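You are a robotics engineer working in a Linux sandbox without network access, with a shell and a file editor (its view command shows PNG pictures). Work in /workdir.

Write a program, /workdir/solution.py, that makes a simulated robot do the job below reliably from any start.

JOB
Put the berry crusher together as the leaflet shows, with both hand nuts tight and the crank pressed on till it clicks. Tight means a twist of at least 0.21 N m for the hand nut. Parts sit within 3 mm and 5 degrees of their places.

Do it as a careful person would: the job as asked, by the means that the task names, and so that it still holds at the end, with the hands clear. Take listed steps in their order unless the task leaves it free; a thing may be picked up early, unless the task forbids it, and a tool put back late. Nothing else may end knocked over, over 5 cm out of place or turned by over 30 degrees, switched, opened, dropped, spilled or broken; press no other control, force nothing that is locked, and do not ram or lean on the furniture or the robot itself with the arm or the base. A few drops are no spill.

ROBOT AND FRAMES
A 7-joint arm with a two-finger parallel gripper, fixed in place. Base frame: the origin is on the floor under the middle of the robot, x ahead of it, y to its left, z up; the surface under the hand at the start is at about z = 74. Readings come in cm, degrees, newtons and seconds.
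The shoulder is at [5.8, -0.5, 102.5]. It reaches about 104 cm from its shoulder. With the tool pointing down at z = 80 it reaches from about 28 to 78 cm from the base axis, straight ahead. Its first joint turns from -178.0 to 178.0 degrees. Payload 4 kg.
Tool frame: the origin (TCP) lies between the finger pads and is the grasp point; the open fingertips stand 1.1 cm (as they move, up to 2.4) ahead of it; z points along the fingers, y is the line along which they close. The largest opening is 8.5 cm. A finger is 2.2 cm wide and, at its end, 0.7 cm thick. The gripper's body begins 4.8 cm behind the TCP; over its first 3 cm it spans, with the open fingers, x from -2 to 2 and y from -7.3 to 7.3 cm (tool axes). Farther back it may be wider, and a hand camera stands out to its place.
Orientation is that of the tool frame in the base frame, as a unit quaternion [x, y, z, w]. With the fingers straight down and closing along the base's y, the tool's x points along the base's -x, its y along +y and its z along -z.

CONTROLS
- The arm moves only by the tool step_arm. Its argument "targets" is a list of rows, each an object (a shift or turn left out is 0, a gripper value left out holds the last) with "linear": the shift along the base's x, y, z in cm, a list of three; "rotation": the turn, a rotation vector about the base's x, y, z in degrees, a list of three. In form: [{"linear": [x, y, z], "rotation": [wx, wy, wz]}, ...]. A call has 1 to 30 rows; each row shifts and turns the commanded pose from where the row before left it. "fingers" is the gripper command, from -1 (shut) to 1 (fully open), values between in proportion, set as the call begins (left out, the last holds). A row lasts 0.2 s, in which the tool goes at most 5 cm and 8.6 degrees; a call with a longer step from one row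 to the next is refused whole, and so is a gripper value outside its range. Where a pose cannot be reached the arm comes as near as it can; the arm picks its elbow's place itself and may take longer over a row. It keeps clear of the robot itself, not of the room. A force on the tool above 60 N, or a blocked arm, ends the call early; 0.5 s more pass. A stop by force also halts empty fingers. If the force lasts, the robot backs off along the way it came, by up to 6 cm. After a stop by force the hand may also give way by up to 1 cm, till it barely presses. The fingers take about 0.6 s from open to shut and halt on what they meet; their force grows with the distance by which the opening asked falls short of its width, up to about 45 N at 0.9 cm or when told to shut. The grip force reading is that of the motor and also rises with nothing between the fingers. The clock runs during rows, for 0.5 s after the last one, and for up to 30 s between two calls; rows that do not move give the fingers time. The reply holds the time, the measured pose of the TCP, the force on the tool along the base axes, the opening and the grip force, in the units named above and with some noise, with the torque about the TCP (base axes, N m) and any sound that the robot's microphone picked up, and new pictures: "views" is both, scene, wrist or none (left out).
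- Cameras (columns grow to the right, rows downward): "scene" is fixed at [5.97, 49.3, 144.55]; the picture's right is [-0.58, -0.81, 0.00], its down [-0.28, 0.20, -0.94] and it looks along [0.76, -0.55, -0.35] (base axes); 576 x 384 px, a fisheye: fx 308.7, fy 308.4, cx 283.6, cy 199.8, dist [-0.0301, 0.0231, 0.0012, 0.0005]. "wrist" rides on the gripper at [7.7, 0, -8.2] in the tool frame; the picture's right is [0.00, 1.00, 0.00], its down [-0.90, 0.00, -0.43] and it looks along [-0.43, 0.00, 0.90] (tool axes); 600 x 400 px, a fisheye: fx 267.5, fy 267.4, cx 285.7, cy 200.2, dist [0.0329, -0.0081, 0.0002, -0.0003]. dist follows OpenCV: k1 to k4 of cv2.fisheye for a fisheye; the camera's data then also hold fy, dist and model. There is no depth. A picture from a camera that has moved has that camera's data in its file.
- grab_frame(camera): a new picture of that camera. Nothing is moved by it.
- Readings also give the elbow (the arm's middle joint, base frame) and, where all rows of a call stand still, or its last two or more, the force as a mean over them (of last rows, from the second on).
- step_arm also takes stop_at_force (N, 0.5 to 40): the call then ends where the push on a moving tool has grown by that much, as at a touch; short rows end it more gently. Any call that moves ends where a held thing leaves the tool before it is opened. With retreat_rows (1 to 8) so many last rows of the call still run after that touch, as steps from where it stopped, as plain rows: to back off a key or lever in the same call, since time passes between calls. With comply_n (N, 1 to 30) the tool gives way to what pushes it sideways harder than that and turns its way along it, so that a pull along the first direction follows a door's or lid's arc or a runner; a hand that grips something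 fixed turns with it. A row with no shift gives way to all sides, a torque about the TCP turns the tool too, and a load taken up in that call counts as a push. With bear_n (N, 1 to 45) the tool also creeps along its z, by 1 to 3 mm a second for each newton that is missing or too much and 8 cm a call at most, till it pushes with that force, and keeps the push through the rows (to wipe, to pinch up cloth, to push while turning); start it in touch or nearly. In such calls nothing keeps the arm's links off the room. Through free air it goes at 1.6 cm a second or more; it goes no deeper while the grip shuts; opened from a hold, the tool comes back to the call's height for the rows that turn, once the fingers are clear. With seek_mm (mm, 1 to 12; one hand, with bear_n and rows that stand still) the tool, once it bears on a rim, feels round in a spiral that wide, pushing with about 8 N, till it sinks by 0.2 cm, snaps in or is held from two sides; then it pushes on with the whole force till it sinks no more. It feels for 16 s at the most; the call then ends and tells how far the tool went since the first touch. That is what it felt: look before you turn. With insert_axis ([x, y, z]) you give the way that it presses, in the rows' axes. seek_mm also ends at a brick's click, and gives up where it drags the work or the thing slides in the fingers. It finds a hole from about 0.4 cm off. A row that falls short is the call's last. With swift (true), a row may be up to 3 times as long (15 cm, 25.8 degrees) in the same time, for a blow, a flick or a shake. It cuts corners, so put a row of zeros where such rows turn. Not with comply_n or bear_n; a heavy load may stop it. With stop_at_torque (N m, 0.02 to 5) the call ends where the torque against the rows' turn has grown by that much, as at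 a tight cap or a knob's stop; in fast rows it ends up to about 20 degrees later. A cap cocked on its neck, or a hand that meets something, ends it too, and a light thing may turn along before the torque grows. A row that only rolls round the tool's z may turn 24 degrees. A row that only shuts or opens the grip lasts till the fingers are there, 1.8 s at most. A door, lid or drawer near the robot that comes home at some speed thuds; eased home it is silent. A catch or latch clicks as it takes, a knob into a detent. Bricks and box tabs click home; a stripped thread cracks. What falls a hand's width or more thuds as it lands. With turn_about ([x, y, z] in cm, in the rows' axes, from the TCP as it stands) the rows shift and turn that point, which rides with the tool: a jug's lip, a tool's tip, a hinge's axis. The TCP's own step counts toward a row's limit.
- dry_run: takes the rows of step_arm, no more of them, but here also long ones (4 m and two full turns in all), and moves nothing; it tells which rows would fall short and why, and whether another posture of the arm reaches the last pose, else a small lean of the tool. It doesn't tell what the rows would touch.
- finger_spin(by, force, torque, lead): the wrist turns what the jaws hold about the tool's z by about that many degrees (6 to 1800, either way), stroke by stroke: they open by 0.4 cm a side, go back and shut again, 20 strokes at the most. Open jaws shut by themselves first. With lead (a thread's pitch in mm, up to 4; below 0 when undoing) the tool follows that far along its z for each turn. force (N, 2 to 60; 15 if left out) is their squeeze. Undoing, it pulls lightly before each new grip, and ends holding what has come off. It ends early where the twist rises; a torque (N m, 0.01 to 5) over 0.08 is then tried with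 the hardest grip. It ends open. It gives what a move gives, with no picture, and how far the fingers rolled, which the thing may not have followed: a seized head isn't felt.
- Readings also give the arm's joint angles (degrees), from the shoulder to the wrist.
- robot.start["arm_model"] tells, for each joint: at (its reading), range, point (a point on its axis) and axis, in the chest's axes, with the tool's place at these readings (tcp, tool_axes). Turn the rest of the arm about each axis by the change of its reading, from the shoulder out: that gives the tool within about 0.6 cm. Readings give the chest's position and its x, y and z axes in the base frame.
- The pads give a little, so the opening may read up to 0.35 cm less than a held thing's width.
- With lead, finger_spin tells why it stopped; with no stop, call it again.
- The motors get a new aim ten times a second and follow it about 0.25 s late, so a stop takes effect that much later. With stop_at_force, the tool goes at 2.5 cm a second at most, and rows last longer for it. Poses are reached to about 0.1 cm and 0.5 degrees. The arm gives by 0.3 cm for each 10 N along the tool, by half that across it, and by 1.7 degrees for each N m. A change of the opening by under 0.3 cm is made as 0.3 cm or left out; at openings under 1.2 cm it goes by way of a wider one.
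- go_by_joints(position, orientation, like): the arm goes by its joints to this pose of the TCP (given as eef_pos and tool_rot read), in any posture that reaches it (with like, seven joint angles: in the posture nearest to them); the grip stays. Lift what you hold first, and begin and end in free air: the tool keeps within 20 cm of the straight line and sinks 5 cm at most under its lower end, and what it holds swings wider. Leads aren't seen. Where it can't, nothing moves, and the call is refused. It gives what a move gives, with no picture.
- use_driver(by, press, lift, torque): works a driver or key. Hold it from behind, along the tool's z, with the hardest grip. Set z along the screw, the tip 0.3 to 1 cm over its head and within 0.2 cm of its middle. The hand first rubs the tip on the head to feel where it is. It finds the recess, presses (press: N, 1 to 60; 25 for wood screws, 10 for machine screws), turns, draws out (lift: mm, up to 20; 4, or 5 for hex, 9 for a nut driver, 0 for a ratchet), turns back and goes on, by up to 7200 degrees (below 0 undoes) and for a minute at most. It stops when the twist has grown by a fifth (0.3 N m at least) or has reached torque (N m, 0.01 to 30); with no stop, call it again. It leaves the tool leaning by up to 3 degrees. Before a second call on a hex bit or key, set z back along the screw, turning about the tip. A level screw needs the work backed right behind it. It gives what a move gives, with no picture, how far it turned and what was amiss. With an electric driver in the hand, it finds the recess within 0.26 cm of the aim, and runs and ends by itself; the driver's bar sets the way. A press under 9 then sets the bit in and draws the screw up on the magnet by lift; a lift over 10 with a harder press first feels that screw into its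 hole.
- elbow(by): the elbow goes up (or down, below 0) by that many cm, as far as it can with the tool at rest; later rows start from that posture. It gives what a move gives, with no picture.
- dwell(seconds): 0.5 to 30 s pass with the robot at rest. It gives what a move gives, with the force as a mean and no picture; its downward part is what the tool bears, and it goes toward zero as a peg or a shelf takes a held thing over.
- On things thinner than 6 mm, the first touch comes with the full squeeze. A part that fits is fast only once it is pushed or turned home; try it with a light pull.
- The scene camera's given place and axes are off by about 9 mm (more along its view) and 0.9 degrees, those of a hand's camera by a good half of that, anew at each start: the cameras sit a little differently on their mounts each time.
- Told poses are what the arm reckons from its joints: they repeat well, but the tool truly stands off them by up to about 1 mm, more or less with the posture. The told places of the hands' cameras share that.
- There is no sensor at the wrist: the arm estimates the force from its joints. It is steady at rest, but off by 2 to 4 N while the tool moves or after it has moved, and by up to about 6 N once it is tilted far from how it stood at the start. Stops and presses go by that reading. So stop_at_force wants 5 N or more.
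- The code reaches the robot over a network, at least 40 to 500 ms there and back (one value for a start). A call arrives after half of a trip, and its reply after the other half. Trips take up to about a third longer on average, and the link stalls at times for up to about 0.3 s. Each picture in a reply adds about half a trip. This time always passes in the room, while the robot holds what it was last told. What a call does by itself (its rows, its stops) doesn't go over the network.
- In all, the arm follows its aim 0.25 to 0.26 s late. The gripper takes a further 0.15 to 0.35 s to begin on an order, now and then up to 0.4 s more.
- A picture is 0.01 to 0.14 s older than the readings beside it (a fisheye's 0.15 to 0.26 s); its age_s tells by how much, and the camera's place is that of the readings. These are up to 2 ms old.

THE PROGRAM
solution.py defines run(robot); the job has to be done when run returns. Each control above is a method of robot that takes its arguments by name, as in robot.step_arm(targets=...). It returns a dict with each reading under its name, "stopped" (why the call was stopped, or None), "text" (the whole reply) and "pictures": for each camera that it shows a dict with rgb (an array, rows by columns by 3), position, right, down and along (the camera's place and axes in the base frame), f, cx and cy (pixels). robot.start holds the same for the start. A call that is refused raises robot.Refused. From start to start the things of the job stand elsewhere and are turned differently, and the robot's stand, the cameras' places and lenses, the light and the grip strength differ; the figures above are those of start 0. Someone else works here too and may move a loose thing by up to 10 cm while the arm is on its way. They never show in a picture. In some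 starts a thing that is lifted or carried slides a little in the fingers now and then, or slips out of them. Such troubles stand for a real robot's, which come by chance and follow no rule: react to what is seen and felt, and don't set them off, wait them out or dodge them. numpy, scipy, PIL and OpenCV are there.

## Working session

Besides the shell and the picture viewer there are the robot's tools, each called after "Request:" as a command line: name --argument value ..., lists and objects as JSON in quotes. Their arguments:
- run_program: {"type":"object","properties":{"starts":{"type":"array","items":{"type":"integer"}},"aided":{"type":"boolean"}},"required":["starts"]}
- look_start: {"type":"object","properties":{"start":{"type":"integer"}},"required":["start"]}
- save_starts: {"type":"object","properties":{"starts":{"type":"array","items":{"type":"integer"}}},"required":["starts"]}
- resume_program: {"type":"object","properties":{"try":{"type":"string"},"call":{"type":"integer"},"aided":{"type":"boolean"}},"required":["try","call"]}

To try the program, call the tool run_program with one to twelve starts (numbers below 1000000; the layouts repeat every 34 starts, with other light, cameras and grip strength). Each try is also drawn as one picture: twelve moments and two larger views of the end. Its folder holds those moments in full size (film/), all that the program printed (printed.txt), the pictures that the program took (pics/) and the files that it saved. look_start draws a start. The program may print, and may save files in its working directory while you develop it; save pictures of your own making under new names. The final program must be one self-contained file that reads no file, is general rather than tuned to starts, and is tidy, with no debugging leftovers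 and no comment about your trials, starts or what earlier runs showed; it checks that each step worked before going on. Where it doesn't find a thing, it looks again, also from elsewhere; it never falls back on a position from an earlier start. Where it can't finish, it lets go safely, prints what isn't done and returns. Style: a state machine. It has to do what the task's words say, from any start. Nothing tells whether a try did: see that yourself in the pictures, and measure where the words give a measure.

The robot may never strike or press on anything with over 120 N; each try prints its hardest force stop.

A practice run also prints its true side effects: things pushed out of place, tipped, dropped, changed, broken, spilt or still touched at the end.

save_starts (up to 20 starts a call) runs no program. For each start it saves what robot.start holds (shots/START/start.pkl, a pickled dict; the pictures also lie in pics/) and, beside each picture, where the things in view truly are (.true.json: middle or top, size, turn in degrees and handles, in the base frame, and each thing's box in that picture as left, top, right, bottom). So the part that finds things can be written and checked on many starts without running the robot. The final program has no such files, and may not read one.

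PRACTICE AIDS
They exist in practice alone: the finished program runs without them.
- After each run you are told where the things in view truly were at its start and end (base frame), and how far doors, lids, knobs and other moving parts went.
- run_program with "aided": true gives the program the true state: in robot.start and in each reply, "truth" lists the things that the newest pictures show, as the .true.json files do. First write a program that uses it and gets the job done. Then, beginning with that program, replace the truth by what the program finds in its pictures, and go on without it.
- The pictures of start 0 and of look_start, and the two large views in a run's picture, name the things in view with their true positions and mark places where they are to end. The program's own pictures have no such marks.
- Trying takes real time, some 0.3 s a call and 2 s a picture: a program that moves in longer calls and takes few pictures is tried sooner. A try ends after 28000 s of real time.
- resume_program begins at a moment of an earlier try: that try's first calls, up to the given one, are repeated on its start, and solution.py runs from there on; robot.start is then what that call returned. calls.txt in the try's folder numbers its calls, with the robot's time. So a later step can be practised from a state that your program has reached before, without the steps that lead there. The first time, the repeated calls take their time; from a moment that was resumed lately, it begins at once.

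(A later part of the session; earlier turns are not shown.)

```bash
cd /workdir && cat build.sh && ls src dev && wc -l src/*.py
```

```text
#!/bin/bash
# build.sh [extra dev file ...]: solution.py from src/ (+ dev tails)
cd /workdir; cat src/*.py "$@" > solution.py; python3 -m py_compile solution.py
dev:
base.py
chain.py
detect.py
dims.py
ed.py
fit_b.py
fit_finger.py
fit_frame.py
fit_hold.py
fit_parts.py
geo.py
harness.py
layouts.pkl
lg
lib.py
mont.py
multi.py
plan_test.py
resume.txt
resurvey.py
show.py
t_drop.py
t_drop2.py
t_log.py
t_survey.py

src:
a_geometry.py
b_models.py
c_vision.py
d_arm.py
e_scene.py
f_plan.py
g_task.py
   212 src/a_geometry.py
   152 src/b_models.py
   365 src/c_vision.py
   219 src/d_arm.py
   382 src/e_scene.py
   278 src/f_plan.py
   544 src/g_task.py
  2152 total
```

```bash
cd /workdir && cat src/g_task.py
```

```text
# --------------------------------------------------------- the state machine

class GiveUp(Exception):
    """The job can't be finished."""


class Assembly:
    """Each state is a method that gives the next state."""
    TRAVEL, NUT_TORQUE = 22.0, 0.35
    TURNS = (-55, 0, 55)
    CALIBRATION_VIEWS = ((-100, 10), (-40, -15), (15, 8), (100, 10), (60, -20))
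    SURVEY_VIEWS = ((6, -14), (4, -38), (-16, -40), (-18, 0), (-16, 30), (4, 34), (6, 12))

    def __init__(self, robot):
        self.arm = Arm(robot)
        self.kinematics, self.rig = self.arm.kinematics, self.arm.rig
        self.scene = Scene(self.kinematics.shoulder)
        self.planner = Planner(self.kinematics, self.scene)
        self.views = [View(self.rig, robot.start['pictures']['wrist'], self.arm.width)]
        self.to_do = list(STEPS)
        self.plan = self.lost = self.trouble = None
        self.in_hand = self.frame_here = self.cradle_was = None
        self.felt_home, self.nut_turns, self.tries = False, 0, collections.Counter()

    def run(self):
        state = self.find_frame
        while state != self.finish:
            try:
                state = state()
            except Dropped:
                state = self.dropped
            except (Blocked, self.arm.robot.Refused):
                state = self.back_off
            except Exception as why:  # GiveUp, or anything unforeseen: put down what is held, and end
                state = self.finish if self.trouble or not self.arm.held_width else self.set_aside
                self.trouble = self.trouble or str(why) or 'an unforeseen fault'
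        self.finish()

    # ---- helpers

    @property
    def step(self):
        return self.to_do[0]

    @property
    def thing(self):
        return self.plan.thing

    @property
    def table_z(self):
        return self.rig.table_z

    def count(self, what, limit):
        """Count an attempt at something within the present step."""
        self.tries[len(self.to_do), what] += 1
        if self.tries[len(self.to_do), what] > limit:
            raise GiveUp(f'{what} did not work in {limit} tries')
        return self.tries[len(self.to_do), what]

    def strictness(self, at_first):
        """How good a fit is asked for: less, when new searches keep ending in the same doubt."""
        searches = self.tries[len(self.to_do), 'keeping a part in sight']
        return at_first - np.clip(0.06 * (searches - 1), 0, 0.2)

    def is_entered(self, T):
        """Whether a part at this pose stands in the mouth of the present step's place, or deeper."""
        return T is not None and apart(T, self.scene.frame.pose @ self.step.place)[0] < self.step.entry + 1

    def travel(self, T, height=None, **options):
        """Go to a pose over the top of everything, and take a picture there."""
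        fitted_top = max([apply(t.pose, t.model.vertices)[:, 2].max() for t in self.scene.things if t.fitted] + [0])
        height = max(self.table_z + self.TRAVEL, fitted_top + 8.5) if height is None else height
        return self.arm.travel(T, height, look=True, **options)

    def aimed_at(self, point, heading, pitch, distance):
        """The tool's pose at which the camera looks at a point from that far."""
        turned = pointing_down((0, 0, 0), heading, pitch)
        camera = turned @ self.rig.camera
        return self.kinematics.eased(pose(point - camera[:3, 2] * distance - camera[:3, 3], turned[:3, :3]))

    def overhead(self, azimuth, radius):
        """An easy pose high over the table."""
        position = self.kinematics.shoulder + rot(Z * azimuth) @ X * np.clip(radius, 38, 52)
        return pointing_down([*position[:2], self.table_z + 32], azimuth, -12)

    def look_over(self, point, heading, height=31.0):
        """A picture from high above a point, or from as near to that as the arm comes."""
        radius = np.clip(self.kinematics.radius(point), 34, 62)
        position = self.kinematics.shoulder + rot(Z * self.kinematics.azimuth(point)) @ X * radius
        T = pointing_down([*position[:2], self.table_z + height], heading, -14)
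        return self.travel(self.kinematics.eased(T))

    def aside(self, tool, thing):
        """Between the fingers a board is seen edge-on, so it is looked at from a little toward the frame's middle."""
        across = unit(tool[:3, 1] * [1, 1, 0])
        side = np.sign(across @ (self.scene.frame.pose - tool)[:3, 3]) * (thing.name == 'board')
        return self.kinematics.eased(backed(tool, -side * across, 5.5))

    def green_spot(self, view):
        patches = [p for p, _ in colour_patches(view, 'green', self.table_z + 6, 20)
                   if 25 < self.kinematics.radius(p) < 85]
        if not patches:
            return None
        points = view.on_level(np.argwhere(view.colours['green'] > 50)[:, ::-1], self.table_z + 6)
        points = points[np.linalg.norm(points - patches[0], axis=1) < 22]
        return np.r_[np.percentile(points, [3, 97], axis=0).mean(axis=0)[:2], self.table_z]

    # ---- getting to know the table

    def find_frame(self):
        attempt = self.count('finding the frame', 7)
        spot = self.green_spot(self.views[-1])
        if spot is None:
            spot = self.kinematics.shoulder + rot(Z * 40 * (attempt // 2) * (-1) ** attempt) @ X * 52
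        azimuth = self.kinematics.azimuth(spot)
        self.arm.go_by_joints(self.overhead(azimuth, self.kinematics.radius(spot) - 6))
        view = self.arm.look()
        self.views.append(view)
        spot = self.green_spot(view)
        if spot is None:
            return self.find_frame
        self.rig.table_colour = view.table
        find_pads(self.views)
        frame = self.scene.frame
        starts = [pose(spot, azimuth + yaw) for yaw in range(-60, 61, 3)]
        T = search([view], frame.model, starts, level_grid(4, 0.4))[0][1]
        T = refine([view], frame.model, T, (2, 2, 1, 0.1, 0.1, 10), reaches=(6, 5, 4, 3, 2))
        if agreement([view], frame.model, T)[0] < 0.65:
            return self.find_frame
        frame.pose, self.views = T, [view]
        return self.calibrate_camera

    def calibrate_camera(self):
        frame = self.scene.frame
        for heading, pitch in self.CALIBRATION_VIEWS:
            T = self.aimed_at(apply(frame.pose, (0, 0, 11.5)), yaw_of(frame.pose) + heading, pitch, 22.5)
            self.views.append(self.travel(T, height=0))
        frame.pose = calibrate(self.views, frame.model, frame.pose)
        self.rig.table_z = frame.pose[2, 3]
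        return self.survey if agreement(self.views, frame.model, frame.pose)[0] > 0.65 else self.find_frame

    def sweep(self, turn):
        """Pictures of the whole table."""
        frame = self.scene.frame.pose
        return [self.look_over(apply(frame, (x, y, 0)), yaw_of(frame) + turn) for x, y in self.SURVEY_VIEWS]

    def survey(self):
        """Find everything on the table; while something is missing, look again with the hand turned."""
        scene, attempt = self.scene, self.count('surveying the table', 6)
        self.views += self.sweep(self.TURNS[attempt % 3])
        scene.take_stock(self.views)
        if scene.missing() and attempt < 3:
            return self.survey
        self.views.clear()
        return self.choose

    def look_for(self):
        """Search for a lost thing round where it was last seen, then all over the table."""
        thing, scene = self.lost, self.scene
        attempt = self.count(f'finding the {thing.name}', 20)
        near, turn = thing.last_seen if attempt % 4 else None, self.TURNS[attempt % 3]
        if near is None:
            views = self.sweep(turn)
        else:
            views = [self.look_over(near, self.kinematics.azimuth(near) + turn + side, self.TRAVEL + 3)
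                     for side in (-60, 60)]
        if thing.home and scene.find_at_home(views, thing, near):
            return self.examine if thing.name == 'crank' else self.choose
        if not scene.find(views, thing, near, fallen=True):
            return self.look_for
        return self.examine

    def close_look(self, thing, turn):
        """A free pose from which the camera sees a part from near and from that side; or None."""
        poses = (self.aimed_at(thing.middle, self.kinematics.azimuth(thing.middle) + turn, 8, distance)
                 for distance in (17, 19, 22, 26, 30) if distance > 2.2 * thing.model.radius)
        return next((T for T in poses if self.planner.can_visit(T, self.arm.width)), None)

    def examine(self):
        """Look at a found part from near and from three open sides, to tell how it lies."""
        thing = self.lost
        poses = {turn: T for turn in range(-140, 141, 20) if (T := self.close_look(thing, turn)) is not None}
        sight = {turn: self.scene.in_sight((T @ self.rig.camera)[:3, 3], thing) for turn, T in poses.items()}
        turns = max(itertools.combinations(poses, 3), default=tuple(poses),
                    key=lambda c: sum(sight[turn] - abs(turn) / 2000 for turn in c) + min(*np.diff(c), 100) / 120)
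        views = [self.travel(poses[turn]) for turn in turns]
        return self.choose if not views or self.scene.settle(views, thing) else self.look_for

    # ---- taking a part

    def choose(self):
        if self.trouble or not self.to_do:
            return self.finish if self.trouble else self.put_cradle_back
        if self.count(f'fitting the {self.step.name}', 24) < 5 \
                and self.planner.is_in_the_way(self.scene.cradle, self.step):
            return self.clear_way
        loose = [t for t in self.scene.named(self.step.name) if not t.fitted]
        loose = [t for t in loose if self.is_entered(t.pose)] or loose
        self.plan = self.planner.best_plan([t for t in loose if t.pose is not None], self.step)
        if self.plan:
            return self.inspect
        attempt = self.count(f'finding a grasp of the {self.step.name}', 9)
        thing = min(loose, key=lambda t: t.pose is not None)
        if thing.pose is not None and attempt % 2 == 0:
            self.plan = self.planner.clearing(thing)
        return self.inspect if self.plan else self.lose(thing)

    def clear_way(self):
        """Slide the empty cradle aside, where the crank's handle would meet it."""
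        cradle, place = self.scene.cradle, self.scene.frame.pose @ self.step.place
        self.cradle_was = cradle.pose if self.cradle_was is None else self.cradle_was
        self.plan = self.planner.sliding(cradle, cradle.pose, Body(self.scene.named(self.step.name)[0].model, place))
        return self.inspect if self.plan else self.choose

    def put_cradle_back(self):
        """If the cradle was slid far, slide it back as far as the crank allows."""
        cradle = self.scene.cradle
        if self.cradle_was is None or apart(cradle.pose, self.cradle_was)[0] < 4:
            return self.finish
        self.count('sliding the cradle back', 2)
        self.plan = self.planner.sliding(cradle, self.cradle_was)
        return self.inspect if self.plan else self.finish

    def lose(self, thing):
        self.count('keeping a part in sight', 14)
        if self.felt_home:
            return self.check_crank
        self.scene.forget(thing)
        self.lost = thing
        return self.look_for

    def inspect(self):
        """Look at the part from above and from near, since it or a neighbour may have been moved."""
        arm, scene, thing, seen = self.arm, self.scene, self.thing, False
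        for from_above in (True, False):
            pick, before = self.plan.pick, thing.pose
            near = backed(pick, pick[:3, 2], 6)
            if from_above:
                above = pose([*near[:2, 3], max(near[2, 3], self.table_z + self.TRAVEL)], near[:3, :3])
                above = self.kinematics.eased(above)
                view = self.travel(self.aside(above, thing), opening=self.plan.grip.opening)
                moved = [t for t in scene.loose() if t is not thing and scene.seems_gone(view, t)
                         and np.linalg.norm(t.middle - thing.middle) < t.model.radius + 18]
                for other in moved:
                    scene.find_again([view], other, other.middle)
                if moved and not self.planner.can_pick(thing, self.plan.grip, pick):
                    return self.choose
            else:
                view = arm.move(above, near, look=True)
            seen = scene.confirm([view], thing, self.strictness(0.56 if seen else 0.68), just_seen=seen)
            if not seen and (scene.seems_gone(view, thing) if from_above
                             else scene.in_sight(view.camera[:3, 3], thing) > 0.3):
                return self.lose(thing)
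            self.plan = self.plan._replace(pick=thing.pose @ inv(before) @ pick)
        return self.grasp

    def grasp(self):
        arm, plan, thing = self.arm, self.plan, self.thing
        arm.move(backed(plan.pick, plan.pick[:3, 2], 3.5), pace=1.0)
        arm.follow([plan.pick], pace=0.5, stop_at_force=10)
        if apart(arm.tool, plan.pick)[0] > 0.3:
            return self.withdraw
        view = arm.look(opening=0)
        if not -0.45 < arm.width - plan.grip.width < (0.25 if plan.final else 0.7):
            return self.withdraw
        T, others = view.tool @ plan.in_hand, self.scene.others(thing)
        T[2, 3] = thing.pose[2, 3]
        if thing.name == 'crank':
            swung = refine([view], thing.model, T, (0.1, 0.1, 0.005, 0.1, 4, 0.1), others, (6, 4, 3, 2, 2), T[:3, :3])
            T[:3, :3] = swung[:3, :3]
        T = refine([view], thing.model, T, (0.15, 0.15, 0.005, 0.15, 0.15, 0.3), others)
        enough = self.strictness(0.48 if thing.model.radius > 5.5 else 0.6)
        if plan.final and agreement([view], thing.model, T, others)[0] < enough:
            return self.withdraw
        way_in = -Z if thing.holder else arm.aim[:3, 2]
        self.in_hand, arm.held_width, thing.holder = inv(view.tool) @ T, arm.width, None
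        if thing is self.scene.cradle or self.felt_home:
            return self.shift
        if plan.final and self.is_entered(thing.pose):
            return self.insert
        arm.move(backed(arm.aim, way_in, 4), pace=1.0)
        return self.carry

    def shift(self):
        """Move a thing without lifting it: the cradle over the table, or the crank round its shaft."""
        self.arm.move(self.plan.goal @ inv(self.thing.pose) @ self.arm.aim, pace=0.3)
        return self.release

    def withdraw(self):
        """The grasp went wrong: leave the part and look for it anew."""
        self.arm.open(self.plan.grip.opening)
        self.arm.move(backed(self.arm.tool, self.arm.tool[:3, 2], 6), pace=1.3)
        return self.lose(self.thing)

    def measure_hold(self, view):
        """Follow a slide of the part: between the pads it most likely sinks, but may shift and turn in their plane."""
        model, held, across = self.thing.model, view.tool @ self.in_hand, view.tool[:3, 1]
        down = unit(across * across[2] - Z)
        axes = np.array([np.cross(across, down), across, down]).T

        def fit(T, spread, doubt):
            T = refine([view], model, T, spread, axes=axes)
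            return agreement([view], model, T)[0] - doubt, T

        sinking, sliding = (0.01, 0.01, 0.3, 0.1, 0.1, 0.1), (0.3, 0.02, 0.3, 0.2, 5, 0.2)
        options = [(agreement([view], model, held)[0], held), fit(held, sliding, 0.18)]
        options += [fit(backed(held, down, -sunk), sinking, 0.08) for sunk in (0, 0.3, 0.6, 0.9)]
        if best_of(options)[0] < 0.62:
            starts = [view.tool @ pose(turn=rot(Y * angle)) @ self.in_hand for angle in range(-45, 46, 3)]
            shifts = level_grid(2.0, 0.1)[:, [0, 2, 1]] @ axes.T
            options += [fit(T, sliding, 0.25) for _, T in search([view], model, starts, shifts)[:4]]
        self.in_hand = inv(view.tool) @ best_of(options)[1]

    def dropped(self):
        self.thing.pose = self.arm.tool @ self.in_hand
        if self.plan.final and self.is_entered(self.thing.pose):
            return self.release
        self.arm.open(FULL_OPENING / 2)
        return self.finish if self.trouble else self.lose(self.thing)

    def back_off(self):
        """A move went wrong: rise, and take up the step anew. A part that sticks in its place is let go."""
        arm, kinematics = self.arm, self.kinematics
        self.count('moving freely', 5)
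        stuck = arm.follow([backed(arm.tool, -Z, 4)], pace=1.0, stop_at_force=25)
        if stuck and arm.held_width and self.is_entered(arm.tool @ self.in_hand):
            return self.release
        arm.follow([kinematics.eased(backed(arm.tool, -Z, 4))], pace=1.0, stop_at_force=25)
        if arm.is_cramped:
            arm.go_by_joints(self.overhead(kinematics.azimuth(arm.tool[:3, 3]), kinematics.radius(arm.tool[:3, 3])))
        if arm.held_width:
            return self.carry
        return self.find_frame if self.scene.cells is None else self.choose

    # ---- fitting it

    @property
    def way(self):
        return self.scene.frame.pose[:3, :3] @ self.step.way if self.plan.final else -Z

    def tool_at(self, distance):
        """The tool's pose at which the part is that far before its place."""
        goal = self.frame_here @ inv(self.scene.frame.pose) @ self.plan.goal
        return backed(goal @ inv(self.in_hand), self.way, distance)

    def left_to_go(self):
        return (self.tool_at(0) - self.arm.tool)[:3, 3] @ self.way

    def tool_at_mouth(self):
        return self.tool_at(self.step.entry + 0.45 if self.plan.final else 1.2)

    def tool_hovering(self):
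        return backed(self.tool_at_mouth(), -Z, 1.3 if self.way[2] < -0.5 else 3.0)

    def carry(self):
        self.frame_here = self.scene.frame.pose
        self.travel(self.tool_hovering())
        return self.align

    def align(self):
        """Measure the part in the hand and the frame under it, and bring the part to the mouth of its place."""
        frame, view, before = self.scene.frame, self.arm.view, self.in_hand
        self.measure_hold(view)
        slid = apart(before, self.in_hand)
        if slid[1] > 4 and not self.plan.final:
            return self.set_aside
        if not self.plan.final:
            self.arm.move(self.tool_at_mouth(), pace=0.6)
            return self.set_down
        if (slid > (0.2, 2)).any() \
                and not self.planner.can_fit(self.thing, self.step, self.plan.grip, self.in_hand, self.plan.goal):
            return self.set_aside
        if (slid > (0.5, 4)).any():
            self.count('holding the part still', 8)
            self.arm.move(self.tool_hovering(), pace=0.6, look=True)
            return self.align
        others = [(t.model, t.pose) for t in self.scene.things if t.fitted]
        self.frame_here = refine([view], frame.model, frame.pose, (0.1, 0.1, 0.03, 0.001, 0.001, 0.2),
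                                 others + [(self.thing.model, view.tool @ self.in_hand)])
        self.arm.move(self.tool_at_mouth(), pace=0.6)
        return self.insert

    def insert(self):
        """Push the part in: a nut as far as its thread, the crank as far as its catch."""
        arm, step = self.arm, self.step
        goal, enough, slack, force = {'nut': (0.3, 0.95, 0, 6), 'crank': (0.5, 1.2, 0, 16)}.get(
            step.name, (step.short or -0.35, step.short + 0.2, 0.4, 16))
        for attempt, pace in enumerate((0.3 if slack else 0.15, 0.12, 0.15)):
            if attempt == 2:
                arm.feel_in(self.way)
            arm.follow([backed(arm.aim, self.way, goal - self.left_to_go()) if attempt == 2 else self.tool_at(goal)],
                       pace=pace, stop_at_force=force)
            if attempt == 2 and apart(arm.tool, self.tool_at(0))[1] > 5:
                break
            if self.left_to_go() < enough + slack * (attempt > 0):
                return {'nut': self.tighten, 'crank': self.press}.get(step.name, self.release)
        return self.unjam

    def unjam(self):
        """Draw the part back to measure anew; every other time, grasp it anew too."""
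        out = backed(self.arm.tool, self.way, self.step.entry + 0.45 - self.left_to_go())
        self.arm.move(out, self.tool_hovering(), pace=0.6, look=True)
        return self.align if self.count(f'getting the {self.step.name} in', 6) % 2 else self.set_aside

    def set_aside(self):
        """Carry the part to a free spot; one from a holder goes back there if it still lies well in the hand."""
        thing, plan = self.thing, self.plan
        self.count(f'setting the {thing.name} down', 8)
        back = thing.home and plan.final and apart(plan.in_hand, self.in_hand)[1] < 10
        spot = None if back else self.planner.resting_place(thing, plan.grip, self.in_hand, self.step)
        self.plan = plan._replace(goal=thing.pose if spot is None else spot, final=False)
        return self.carry

    def set_down(self):
        self.arm.follow([self.tool_at(-0.3)], pace=0.2, stop_at_force=7)
        return self.release

    def tighten(self):
        """Spin the nut down its stud until the twist has risen."""
        arm = self.arm
        self.count('tightening the nut', 12)
        arm.held_width = None
        reply = arm.call('finger_spin', by=720, force=15, torque=self.NUT_TORQUE, lead=10 * THREAD_PITCH)
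        self.nut_turns += reply['fingers rolled'] / 360
        if arm.width < self.plan.grip.width:
            return self.release
        if 'torque asked' in (reply['stopped'] or ''):
            self.felt_home = self.nut_turns > THREAD_TURNS - 2 or self.left_to_go() < 0.4
            return self.release if self.felt_home else self.unscrew
        left = min(self.left_to_go(), (THREAD_TURNS - self.nut_turns) * THREAD_PITCH)
        stud = (self.frame_here @ self.step.place)[:2, 3]
        arm.move(pose([*stud, self.tool_at(max(left, 0))[2, 3]], arm.aim[:3, :3]), pace=0.2)
        return self.tighten

    def unscrew(self):
        """The nut has bound before its seat: take it off again."""
        arm = self.arm
        self.count('unscrewing the nut', 6)
        arm.call('finger_spin', by=-720, force=30, lead=-10 * THREAD_PITCH)
        if arm.width > self.plan.grip.width + 0.3:
            return self.unscrew
        arm.look(opening=0)
        arm.held_width, self.nut_turns = self.plan.grip.width, 0
        arm.move(backed(arm.tool, -Z, 3), pace=0.5)
        return self.set_aside

    def press(self):
        """Press the crank on until it clicks."""
        arm = self.arm
        arm.heard, start = '', backed(arm.aim, self.way, -self.left_to_go())
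        for overshoot in (1.2, 2.2, 3.2):
            arm.follow([backed(start, self.way, -overshoot)], pace=0.15, stop_at_force=40)
            self.felt_home = 'snap' in arm.heard or 'click' in arm.heard
            if self.felt_home:
                arm.move(arm.tool, pace=0.4)
                return self.release
        return self.unjam

    def release(self):
        arm = self.arm
        self.thing.pose = self.plan.goal
        arm.open(min(FULL_OPENING, max(arm.width, self.plan.grip.width + Planner.RELEASE)))
        arm.move(backed(arm.tool, arm.tool[:3, 2], 5), pace=1.3, look=True)
        if self.plan.final and self.thing.name == 'board':
            self.travel(self.aside(backed(arm.tool, -Z, 3), self.thing), height=0)
        if self.thing.name == 'crank' and self.felt_home:
            return self.check_crank
        return self.verify if self.plan.final else self.choose

    def seat_fits(self, view):
        """The part as fitted in its place, and at the likeliest spot short of it: two (quality, pose) pairs."""
        thing, fits = self.thing, []
        others = self.scene.others(thing, near=thing.middle, within=5)
        turns = range(-36, 36, 9) if thing.name == 'nut' else [0]
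        for proud in np.r_[0, np.arange(0.6, self.step.entry + 0.5, 0.3)]:
            starts = [backed(self.plan.goal @ pose(turn=turn), self.way, proud) for turn in turns]
            T = search([view], thing.model, starts, level_grid(0.1, 0.05), others)[0][1]
            T = refine([view], thing.model, T, (0.05, 0.05, 0.02, 0.5, 0.5, 2), others)
            fits.append((quality([view], thing.model, T, others), T))
        return fits[0], best_of(fits[1:])

    def verify(self):
        """See that the part sits in its place. If it stands proud it is pushed again, if it is gone it is sought."""
        thing, view = self.thing, self.arm.view
        felt_right, self.felt_home = self.felt_home or thing.name not in ('nut', 'crank'), False
        for turn in (None, -50, 50):
            if turn:
                view = self.look_over(thing.middle, self.kinematics.azimuth(thing.middle) + turn, self.TRAVEL + 3)
            seated, proud = self.seat_fits(view)
            if felt_right and seated[0] > max(0.55, proud[0] - 0.08):
                return self.tick_off
        fit, thing.pose = best_of([seated, proud])
        if fit < FAIR_FIT:
            return self.lose(thing)
        self.count(f'pushing the {thing.name} home', 3)
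        self.plan = self.plan._replace(pick=thing.pose @ inv(self.plan.in_hand))
        return self.inspect

    def check_crank(self):
        """See how the crank has come to rest on its shaft; if its arm doesn't hang down, it is to be turned."""
        crank, place = self.thing, self.scene.frame.pose @ self.step.place
        others = self.scene.others(crank, near=crank.middle, within=5)
        starts = [place @ pose(turn=rot(Y * swing)) for swing in range(-120, 121, 3)]
        if self.arm.tool[:3, 0] @ place[:3, 1] > 0:  # from this side the hub hides the arm
            self.look_over(crank.middle, yaw_of(place) - 90, self.TRAVEL + 3)
        for _ in range(10):
            view, before = self.arm.look(), crank.pose
            T = search([view], crank.model, starts, level_grid(0.3, 0.1), others)[0][1]
            crank.pose = refine([view], crank.model, T, (0.05, 0.2, 0.02, 0.2, 5, 0.2), others, axes=place[:3, :3])
            if apart(before, crank.pose)[1] < 1.5:
                break
        swing = rotvec(inv(place) @ crank.pose)[1]
        if abs(swing) < (3 if self.count('turning the crank down', 8) < 7 else 5):
            return self.tick_off
        goals = (crank.pose @ pose(turn=rot(-Y * np.clip(swing, -most, most))) for most in (45, 20))
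        self.plan = next(filter(None, (self.planner.shifting(crank, goal) for goal in goals)), None)
        if not self.plan:
            raise GiveUp('the crank is on, but there is no room to turn its arm down')
        return self.inspect

    def tick_off(self):
        self.thing.fitted, self.felt_home, self.nut_turns = True, False, 0
        self.to_do.pop(0)
        return self.choose

    def finish(self):
        """Let go, with whatever is still held lowered until it touches, and take the hand clear."""
        with contextlib.suppress(Blocked, Dropped, self.arm.robot.Refused):
            if self.arm.held_width:
                self.arm.follow([backed(self.arm.tool, Z, self.arm.tool[2, 3] - self.table_z)], 0.5, stop_at_force=7)
            self.arm.open(max(self.arm.width, min(FULL_OPENING, self.arm.width + 1)))
            clear = self.arm.tool
            clear[2, 3] = max(clear[2, 3], self.table_z + 32)
            self.arm.travel(self.kinematics.eased(clear), 0)
        if self.to_do:
            print(f'Stopped: {self.trouble}. Not fitted:', ', '.join(step.name for step in self.to_do))
        else:
            print('The berry crusher is put together.')


def run(robot):
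    Assembly(robot).run()
```

```bash
cd /workdir && cat src/a_geometry.py src/b_models.py
```

```text
import collections
import contextlib
import functools
import itertools
import math
import weakref

import cv2
import numpy as np
from scipy.ndimage import gaussian_filter
from scipy.spatial import ConvexHull
from scipy.spatial.transform import Rotation

# Units: cm, degrees, newtons. A pose is a 4 x 4 matrix.
X, Y, Z = np.eye(3)


# ------------------------------------------------------------------ geometry

def wrap(angle, period=360.0):
    return (angle + period / 2) % period - period / 2


def unit(v):
    return v / (np.linalg.norm(v, axis=-1, keepdims=True) + 1e-12)


def rot(vector):
    return Rotation.from_rotvec(np.asarray(vector, float), degrees=True).as_matrix()


def rotvec(matrix):
    return Rotation.from_matrix(matrix[:3, :3]).as_rotvec(degrees=True)


def pose(position=(0, 0, 0), turn=0.0):
    """A pose from a position and either a rotation matrix or a yaw."""
    T = np.eye(4)
    T[:3, :3] = turn if np.ndim(turn) == 2 else rot(Z * turn)
    T[:3, 3] = position
    return T


def inv(T):
    return pose(-T[:3, :3].T @ T[:3, 3], T[:3, :3].T)


def apply(T, points):
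    return np.asarray(points, float) @ T[:3, :3].T + T[:3, 3]


def bearing_of(v):
    return math.degrees(math.atan2(v[1], v[0]))


def yaw_of(T):
    return bearing_of(T[:3, 0])


def tilt_of(T):
    return math.degrees(math.acos(min(1.0, max(-1.0, T[2, 2]))))


def nudged(T, d):
    """T shifted by d[:3] and turned by d[3:] about its own origin, in the outer axes."""
    return pose(T[:3, 3] + d[:3], rot(d[3:]) @ T[:3, :3])


def backed(T, way, distance):
    return pose(T[:3, 3] - way * distance, T[:3, :3])


def turned_about(T, turn, point):
    """T turned in the outer axes about a point of its own."""
    return pose(apply(T, point) - turn @ T[:3, :3] @ point, turn @ T[:3, :3])


def best_of(options):
    """The best of some (merit, pose) pairs."""
    return max(options, key=lambda option: option[0])


def between(A, B):
    """The nudge that takes A to B."""
    return np.r_[B[:3, 3] - A[:3, 3], rotvec(B[:3, :3] @ A[:3, :3].T)]


def apart(A, B):
    """Distance and angle between two poses."""
    return np.linalg.norm(between(A, B).reshape(2, 3), axis=1)


# -------------------------------------------------------------- solid models

def box(x0, x1, y0, y1, z0, z1):
    return np.array(list(itertools.product((x0, x1), (y0, y1), (z0, z1))), float)


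def prism(outline, axis, low, high):
    return np.array([np.insert(np.array(p, float), axis, h) for h in (low, high) for p in outline])


def lathe(profile, axis=2, at=(0, 0), sides=24):
    """A convex solid of revolution from (radius, height) pairs."""
    angles = np.arange(sides) * 2 * math.pi / sides
    return np.array([np.insert([at[0] + r * math.cos(a), at[1] + r * math.sin(a)], axis, h)
                     for r, h in profile for a in angles])


def mirrored(points, sx=1, sy=1):
    return points * np.array([sx, sy, 1.0])


class Model:
    """A union of coloured convex solids, with sample points on its edges and faces."""

    def __init__(self, solids, holes=(), step=0.25, least=1, polished=False):
        self.solids, self.polished = solids, polished
        self.vertices = np.vstack([v for _, v in solids])
        self.centre = (self.vertices.min(0) + self.vertices.max(0)) / 2
        self.radius = np.linalg.norm(self.vertices - self.centre, axis=1).max()
        self.planes, edges, faces, first = [], [], [], 0
        for colour, v in solids:
            hull = ConvexHull(v)
            equations = hull.equations
            _, keep = np.unique(equations.round(4) + 0.0, axis=0, return_index=True)
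            self.planes.append(equations[keep])
            for f, corners in enumerate(hull.simplices):
                faces += self._face_samples(v[corners], equations[f, :3], colour, 1.6 * step)
                for k, g in enumerate(hull.neighbors[f]):
                    if g > f and equations[f, :3] @ equations[g, :3] < 0.9999:
                        i, j = np.delete(corners, k)
                        count = max(least, round(np.linalg.norm(v[i] - v[j]) / step))
                        edges += [(first + i, first + j, (n + 0.5) / count, *equations[f, :3], *equations[g, :3])
                                  for n in range(count)]
            first += len(v)
        self.first_plane = np.cumsum([0] + [len(p) for p in self.planes[:-1]])
        self.planes = np.vstack(self.planes)
        self._keep_outer_edges(np.array(edges))
        for centre, normal, radius in holes:
            self._add_hole(np.array(centre, float), np.array(normal, float), radius)
        points, normals = np.array([f[0] for f in faces]), np.array([f[1] for f in faces])
        outer = ~self.contains(points + 0.02 * normals)
        self.face_points, self.face_normals = points[outer], normals[outer]
        self.face_colours = np.array([f[2] for f in faces])[outer]
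        self.probe = self.face_points[::len(self.face_points) // 30 + 1]

    @staticmethod
    def _face_samples(triangle, normal, colour, step):
        a, b, c = triangle
        rng = np.random.default_rng(int(abs(triangle.sum() + normal @ [1, 2, 3]) * 1e4))
        count = int(np.linalg.norm(np.cross(b - a, c - a)) / 2 / step ** 2 + rng.random())
        return [(w @ triangle, normal, colour) for w in rng.dirichlet([1, 1, 1], count)]

    def _keep_outer_edges(self, edges):
        a, b = self.vertices[edges[:, 0].astype(int)], self.vertices[edges[:, 1].astype(int)]
        points, n1, n2 = a + (b - a) * edges[:, 2:3], edges[:, 3:6], edges[:, 6:9]
        keep = ~(self.contains(points + 0.03 * n1 - 0.005 * n2) | self.contains(points + 0.03 * n2 - 0.005 * n1))
        self.points, self.tangents = points[keep], unit(b - a)[keep]
        self.n1, self.n2 = n1[keep], n2[keep]
        self.sharp = np.sum(self.n1 * self.n2, axis=1) < 0.6

    def _add_hole(self, centre, normal, radius, count=16):
        u = unit(np.cross(normal, [0.3, 0.5, 0.8]))
        angles = np.arange(count)[:, None] * 2 * math.pi / count
        radial = np.cos(angles) * u + np.sin(angles) * np.cross(normal, u)
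        self.points = np.vstack([self.points, centre + radius * radial])
        self.tangents = np.vstack([self.tangents, np.cross(normal, radial)])
        self.n1 = np.vstack([self.n1, np.tile(normal, (count, 1))])
        self.n2 = np.vstack([self.n2, np.tile(-normal * 1e-3, (count, 1))])
        self.sharp = np.r_[self.sharp, np.ones(count, bool)]

    def mark(self, colour):
        """The middle of the faces that have this colour."""
        return self.face_points[self.face_colours == colour].mean(axis=0)

    def depth(self, points):
        """Roughly the signed distance to the model, below zero inside."""
        side = points @ self.planes[:, :3].T + self.planes[:, 3]
        return np.maximum.reduceat(side, self.first_plane, axis=1).min(axis=1)

    def contains(self, points):
        return self.depth(points) < 0

    def hides(self, points, eye, grow=-0.004):
        """Which of the lines from the points to the eye pass through the model."""
        line = eye - points
        share = np.clip(np.sum((self.centre - points) * line, axis=1) / np.sum(line * line, axis=1), 0, 1)
        hidden = np.linalg.norm(points + share[:, None] * line - self.centre, axis=1) < self.radius + abs(grow)
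        if hidden.any():
            start = (points[hidden] @ self.planes[:, :3].T + self.planes[:, 3] - grow).astype(np.float32)
            slope = (self.planes[:, :3] @ eye + self.planes[:, 3] - grow).astype(np.float32) - start
            slope[np.abs(slope) < 1e-9] = 1e-9
            t = -start / slope
            enter = np.maximum.reduceat(np.where(slope < 0, t, 0), self.first_plane, axis=1)
            leave = np.minimum.reduceat(np.where(slope > 0, t, 1), self.first_plane, axis=1)
            hidden[hidden] = (np.maximum(enter, 0) < np.minimum(leave, 1)).any(axis=1)
        return hidden

    def edges_seen_from(self, eye):
        """Indices of the visible edge samples, and which of them lie on an outline."""
        towards = unit(eye - self.points)
        f1, f2 = np.sum(towards * self.n1, axis=1), np.sum(towards * self.n2, axis=1)
        outline = f1 * f2 < 0
        crease = self.sharp & (np.minimum(f1, f2) > 0.08)
        index = np.flatnonzero((outline | crease) & (np.abs(np.sum(towards * self.tangents, axis=1)) < 0.96))
        index = index[~self.hides(self.points[index], eye)]
        return index, outline[index]

    def faces_seen_from(self, eye):
        index = np.flatnonzero(np.sum(unit(eye - self.face_points) * self.face_normals, axis=1) > 0.1)
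        return index[~self.hides(self.face_points[index], eye)]


# ---------------------------------------------------------- the kit's shapes
# The frame's axes: x from the chute's low end to the back, y to the left, z up from the table.
# A loose part's origin is the middle of its foot; a roller's and the crank's lie on their axis.

WALL_Y, WALL_TOP = 5.3, 11.2
NOTCH_X, NOTCH_FLOOR = 2.35, 7.82
GROOVE_X, GROOVE_FLOOR = 5.5, 5.65
SHAFT_Z, STUD_TOP = 9.65, 13.4
THREAD_PITCH, THREAD_TURNS = 0.125, 6
SIGNS = (1, -1)
CORNERS = tuple(itertools.product(SIGNS, SIGNS))


def frame_model():
    solids = [('green', box(-8.47, 8.47, -8.55, 8.55, 0, 0.82)),
              ('steel', prism([(-10, 2.05), (6.02, 5.0), (6.02, 4.8), (-10, 1.85)], 1, -4.6, 4.6))]
    for sy in SIGNS:
        solids += [('green', mirrored(b, 1, sy)) for b in (
            box(-7.98, 7.98, 4.6, 6, 0.82, 5.72), box(-5.23, 5.23, 4.6, 6, 5.72, NOTCH_FLOOR),
            box(-1.05, 1.05, 4.6, 6, NOTCH_FLOOR, WALL_TOP))]
        solids.append(('steel', lathe([(0.4, WALL_TOP), (0.4, 13.25), (0.3, STUD_TOP)], 2, (0, sy * WALL_Y), 12)))
    for sx, sy in CORNERS:
        solids += [('green', mirrored(b, sx, sy)) for b in (
            box(3.65, 5.23, 4.6, 6, NOTCH_FLOOR, WALL_TOP), box(5.23, 5.77, 5.23, 6, 5.72, WALL_TOP),
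            box(5.77, 7.98, 4.6, 6, 5.72, WALL_TOP))]
        solids.append(('steel', lathe([(0.4, WALL_TOP), (0.4, 12.27), (0.2, 12.7)], 2, (sx * 6.9, sy * WALL_Y), 12)))
        solids.append(('steel', lathe([(0.58, 0.82), (0.58, 1.3)], 2, (sx * 6.8, sy * 7.39), 6)))
    return Model(solids, step=0.4)


def bearing_model():
    solids = [('brass', prism([(-1.16, 0), (1.16, 0), (1.26, 0.16), (1.26, 1.15), (-1.26, 1.15), (-1.26, 0.16)],
                              0, -0.71, 0.71))]
    cheek = prism([(0.66, 1.15), (1.26, 1.15), (1.26, 3.42), (0.84, 3.42), (0.66, 2.93)], 0, -0.75, 0.75)
    flange = prism([(0.88, 0), (1, 0), (1, 3.42), (0.75, 3.42), (0.75, 0.45)], 1, 0.84, 1.58)
    solids += [('brass', mirrored(cheek, 1, sy)) for sy in SIGNS]
    return Model(solids + [('brass', mirrored(flange, sx, sy)) for sx, sy in CORNERS], step=0.17)


def board_model():
    return Model([('white', box(-0.225, 0.225, -5.17, 5.17, 0, 5.55))], step=0.3, least=16)


def roller_model(colour, long_end):
    shaft = [(0.5, -long_end), (0.6, 0.15 - long_end), (0.6, 8.0), (0.5, 8.15)]
    return Model([(colour, lathe([(2.19, -4.16), (2.19, 4.16)], 1)), ('steel', lathe(shaft, 1))], step=0.35)


def keeper_model():
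    feet = [('steel', mirrored(box(-0.7, 0.7, 1.85, 2.9, 0, 0.8), 1, sy)) for sy in SIGNS]
    holes = [((0, 0, 1.9), Z, 0.46), ((0, 0, 0.8), -Z, 0.46)]
    return Model([('steel', box(-0.9, 0.9, -4.59, 4.59, 0.8, 1.9))] + feet, holes, step=0.25, polished=True)


def nut_model():
    lobe = np.vstack([lathe([(0.42, 1.38), (0.42, 2.6)], 2, (0.955, 0), 16),
                      prism([(0, 0), (0.863, 0.627), (0.863, -0.627)], 2, 1.38, 2.6)])
    lobes = [('black', lobe @ rot(Z * 72 * k)) for k in range(5)]
    return Model([('brass', lathe([(0.85, 0), (0.85, 1.38)]))] + lobes, step=0.17)


def hopper_model():
    solids = []
    for s in SIGNS:
        solids += [('red', v) for v in (
            mirrored(prism([(-5.3, 0.7), (5.3, 0.7), (8.5, 7.2), (-8.5, 7.2)], 1, 3.5, 3.8), 1, s),
            mirrored(prism([(5, 0.7), (5.3, 0.7), (8.5, 7.2), (8.2, 7.2)], 1, -3.5, 3.5), s, 1),
            mirrored(box(5.05, 7.97, -6.38, 6.38, 0, 0.7), s, 1))]
    return Model(solids, [((sx * 6.9, sy * WALL_Y, 0.7), Z, 0.47) for sx, sy in CORNERS], step=0.45)


def crank_model():
    """The bore opens toward +y, the arm hangs down and the handle points toward -y."""
    handle = [(0.7, -1.4), (1.0, -3.75), (0.97, -4.9), (0.58, -5.4)]
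    return Model([('red', lathe([(1.3, -1.4), (1.3, 1.4)], 1)), ('red', box(-0.735, 0.735, -1.4, -0.65, -6.5, 0)),
                  ('wood', lathe(handle, 1, (0, -5.7)))], [((0, 1.4, 0), Y, 0.78)], step=0.22)


def cradle_model():
    solids = [('wood', box(-6.17, 6.17, -6.15, 6.15, 0, 0.6))]
    for sy in SIGNS:
        solids += [('wood', mirrored(b, 1, sy)) for b in (
            box(-6.17, 6.17, 4.8, 6, 0.6, 2.6), box(-3.07, 3.07, 4.8, 6, 2.6, 3.6),
            box(4.53, 6.17, 4.8, 6, 2.6, 3.6), box(-6.17, -4.53, 4.8, 6, 2.6, 3.6))]
    return Model(solids, step=0.5)


def rest_model():
    return Model([('wood', b) for b in (
        box(-3, 3, -3.4, 2.55, 0, 0.8), box(-2.38, 2.38, -0.47, 1.35, 0.8, 7), box(-2, 2, -3.35, -1.75, 0.8, 1.8),
        box(1.39, 2.38, -0.47, 1.35, 7, 7.8), box(-2.38, -1.39, -0.47, 1.35, 7, 7.8))], step=0.35)


def stand_model():
    return Model([('wood', box(-3.7, 3.7, -4.47, 4.47, 0, 2.4))], step=0.4)


def leaflet_model():
    sheet = prism([(0, 0), (14.5, 26.3), (14.8, 26.1), (0.3, 0)], 1, -21, 21)
    return Model([('white', sheet)], step=1.2)


def group_model(*members):
    """One model from several (model, pose) pairs."""
    return Model([(colour, apply(T, v)) for model, T in members for colour, v in model.solids], step=0.4)


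# --------------------------------------------------------------- the gripper

FULL_OPENING = 8.5


def fingertip(width):
    """How far the fingertips stand ahead of the tool's origin; they swing on an arc."""
    return math.sqrt(5.75 ** 2 - (width / 2 - 0.55) ** 2) - 3.27


def pad_solids(width):
    tip = fingertip(width)
    outline = [(s * x, tip - back) for s in SIGNS for x, back in ((1.1, 3.85), (1.1, 0.48), (0.6, 0))]
    return [('black', mirrored(prism(outline, 1, width / 2, width / 2 + 0.67), 1, s)) for s in SIGNS]


@functools.lru_cache(maxsize=None)
def pads_model(width):
    return Model(pad_solids(width), step=0.15)


@functools.lru_cache(maxsize=None)
def linkage_model(width):
    """The hand without its pads, and without the camera."""
    half, tip, shut = width / 2, fingertip(width), 1 - width / FULL_OPENING
    knuckle = (6.9 - 0.7 * shut, -8.7 + 2.4 * shut)
    back = prism([(half + 0.67, tip - 0.5), (half + 1.35, tip - 1.1), (half + 1.9, tip - 4), (half + 0.67, tip - 4)],
                 0, -0.8, 0.8)
    links = prism([(half + 0.1, tip - 3.9), (half + 1.6, tip - 3.6), (half + 3.2, tip - 4.9), knuckle, (4.3, -10),
                   (0.7, -8)], 0, -2, 2)
    solids = [('black', mirrored(v, 1, s)) for v in (back, links) for s in SIGNS]
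    return Model(solids + [('black', box(-2, 2, -3, 3, -10, -6.2))], step=0.8)


@functools.lru_cache(maxsize=None)
def hand_points(width):
    """Points on the skin of the whole hand, in the tool frame."""
    housing = Model([('black', v) for v in (
        lathe([(4.2, -9), (4.6, -14), (4.6, -30)], 2, sides=12), box(-6.2, -3, -2.5, 2.5, -13.5, -7.8),
        box(3, 9.2, -4.6, 4.6, -18, -12), prism([(6.4, -8.6), (9.6, -7.2), (11, -10), (8, -12), (3, -12)], 1, -3, 3))],
        step=1.3)
    pads = Model(pad_solids(width), step=0.45)
    return np.vstack([p for m in (housing, linkage_model(width), pads) for p in (m.points, m.face_points, m.vertices)])
```

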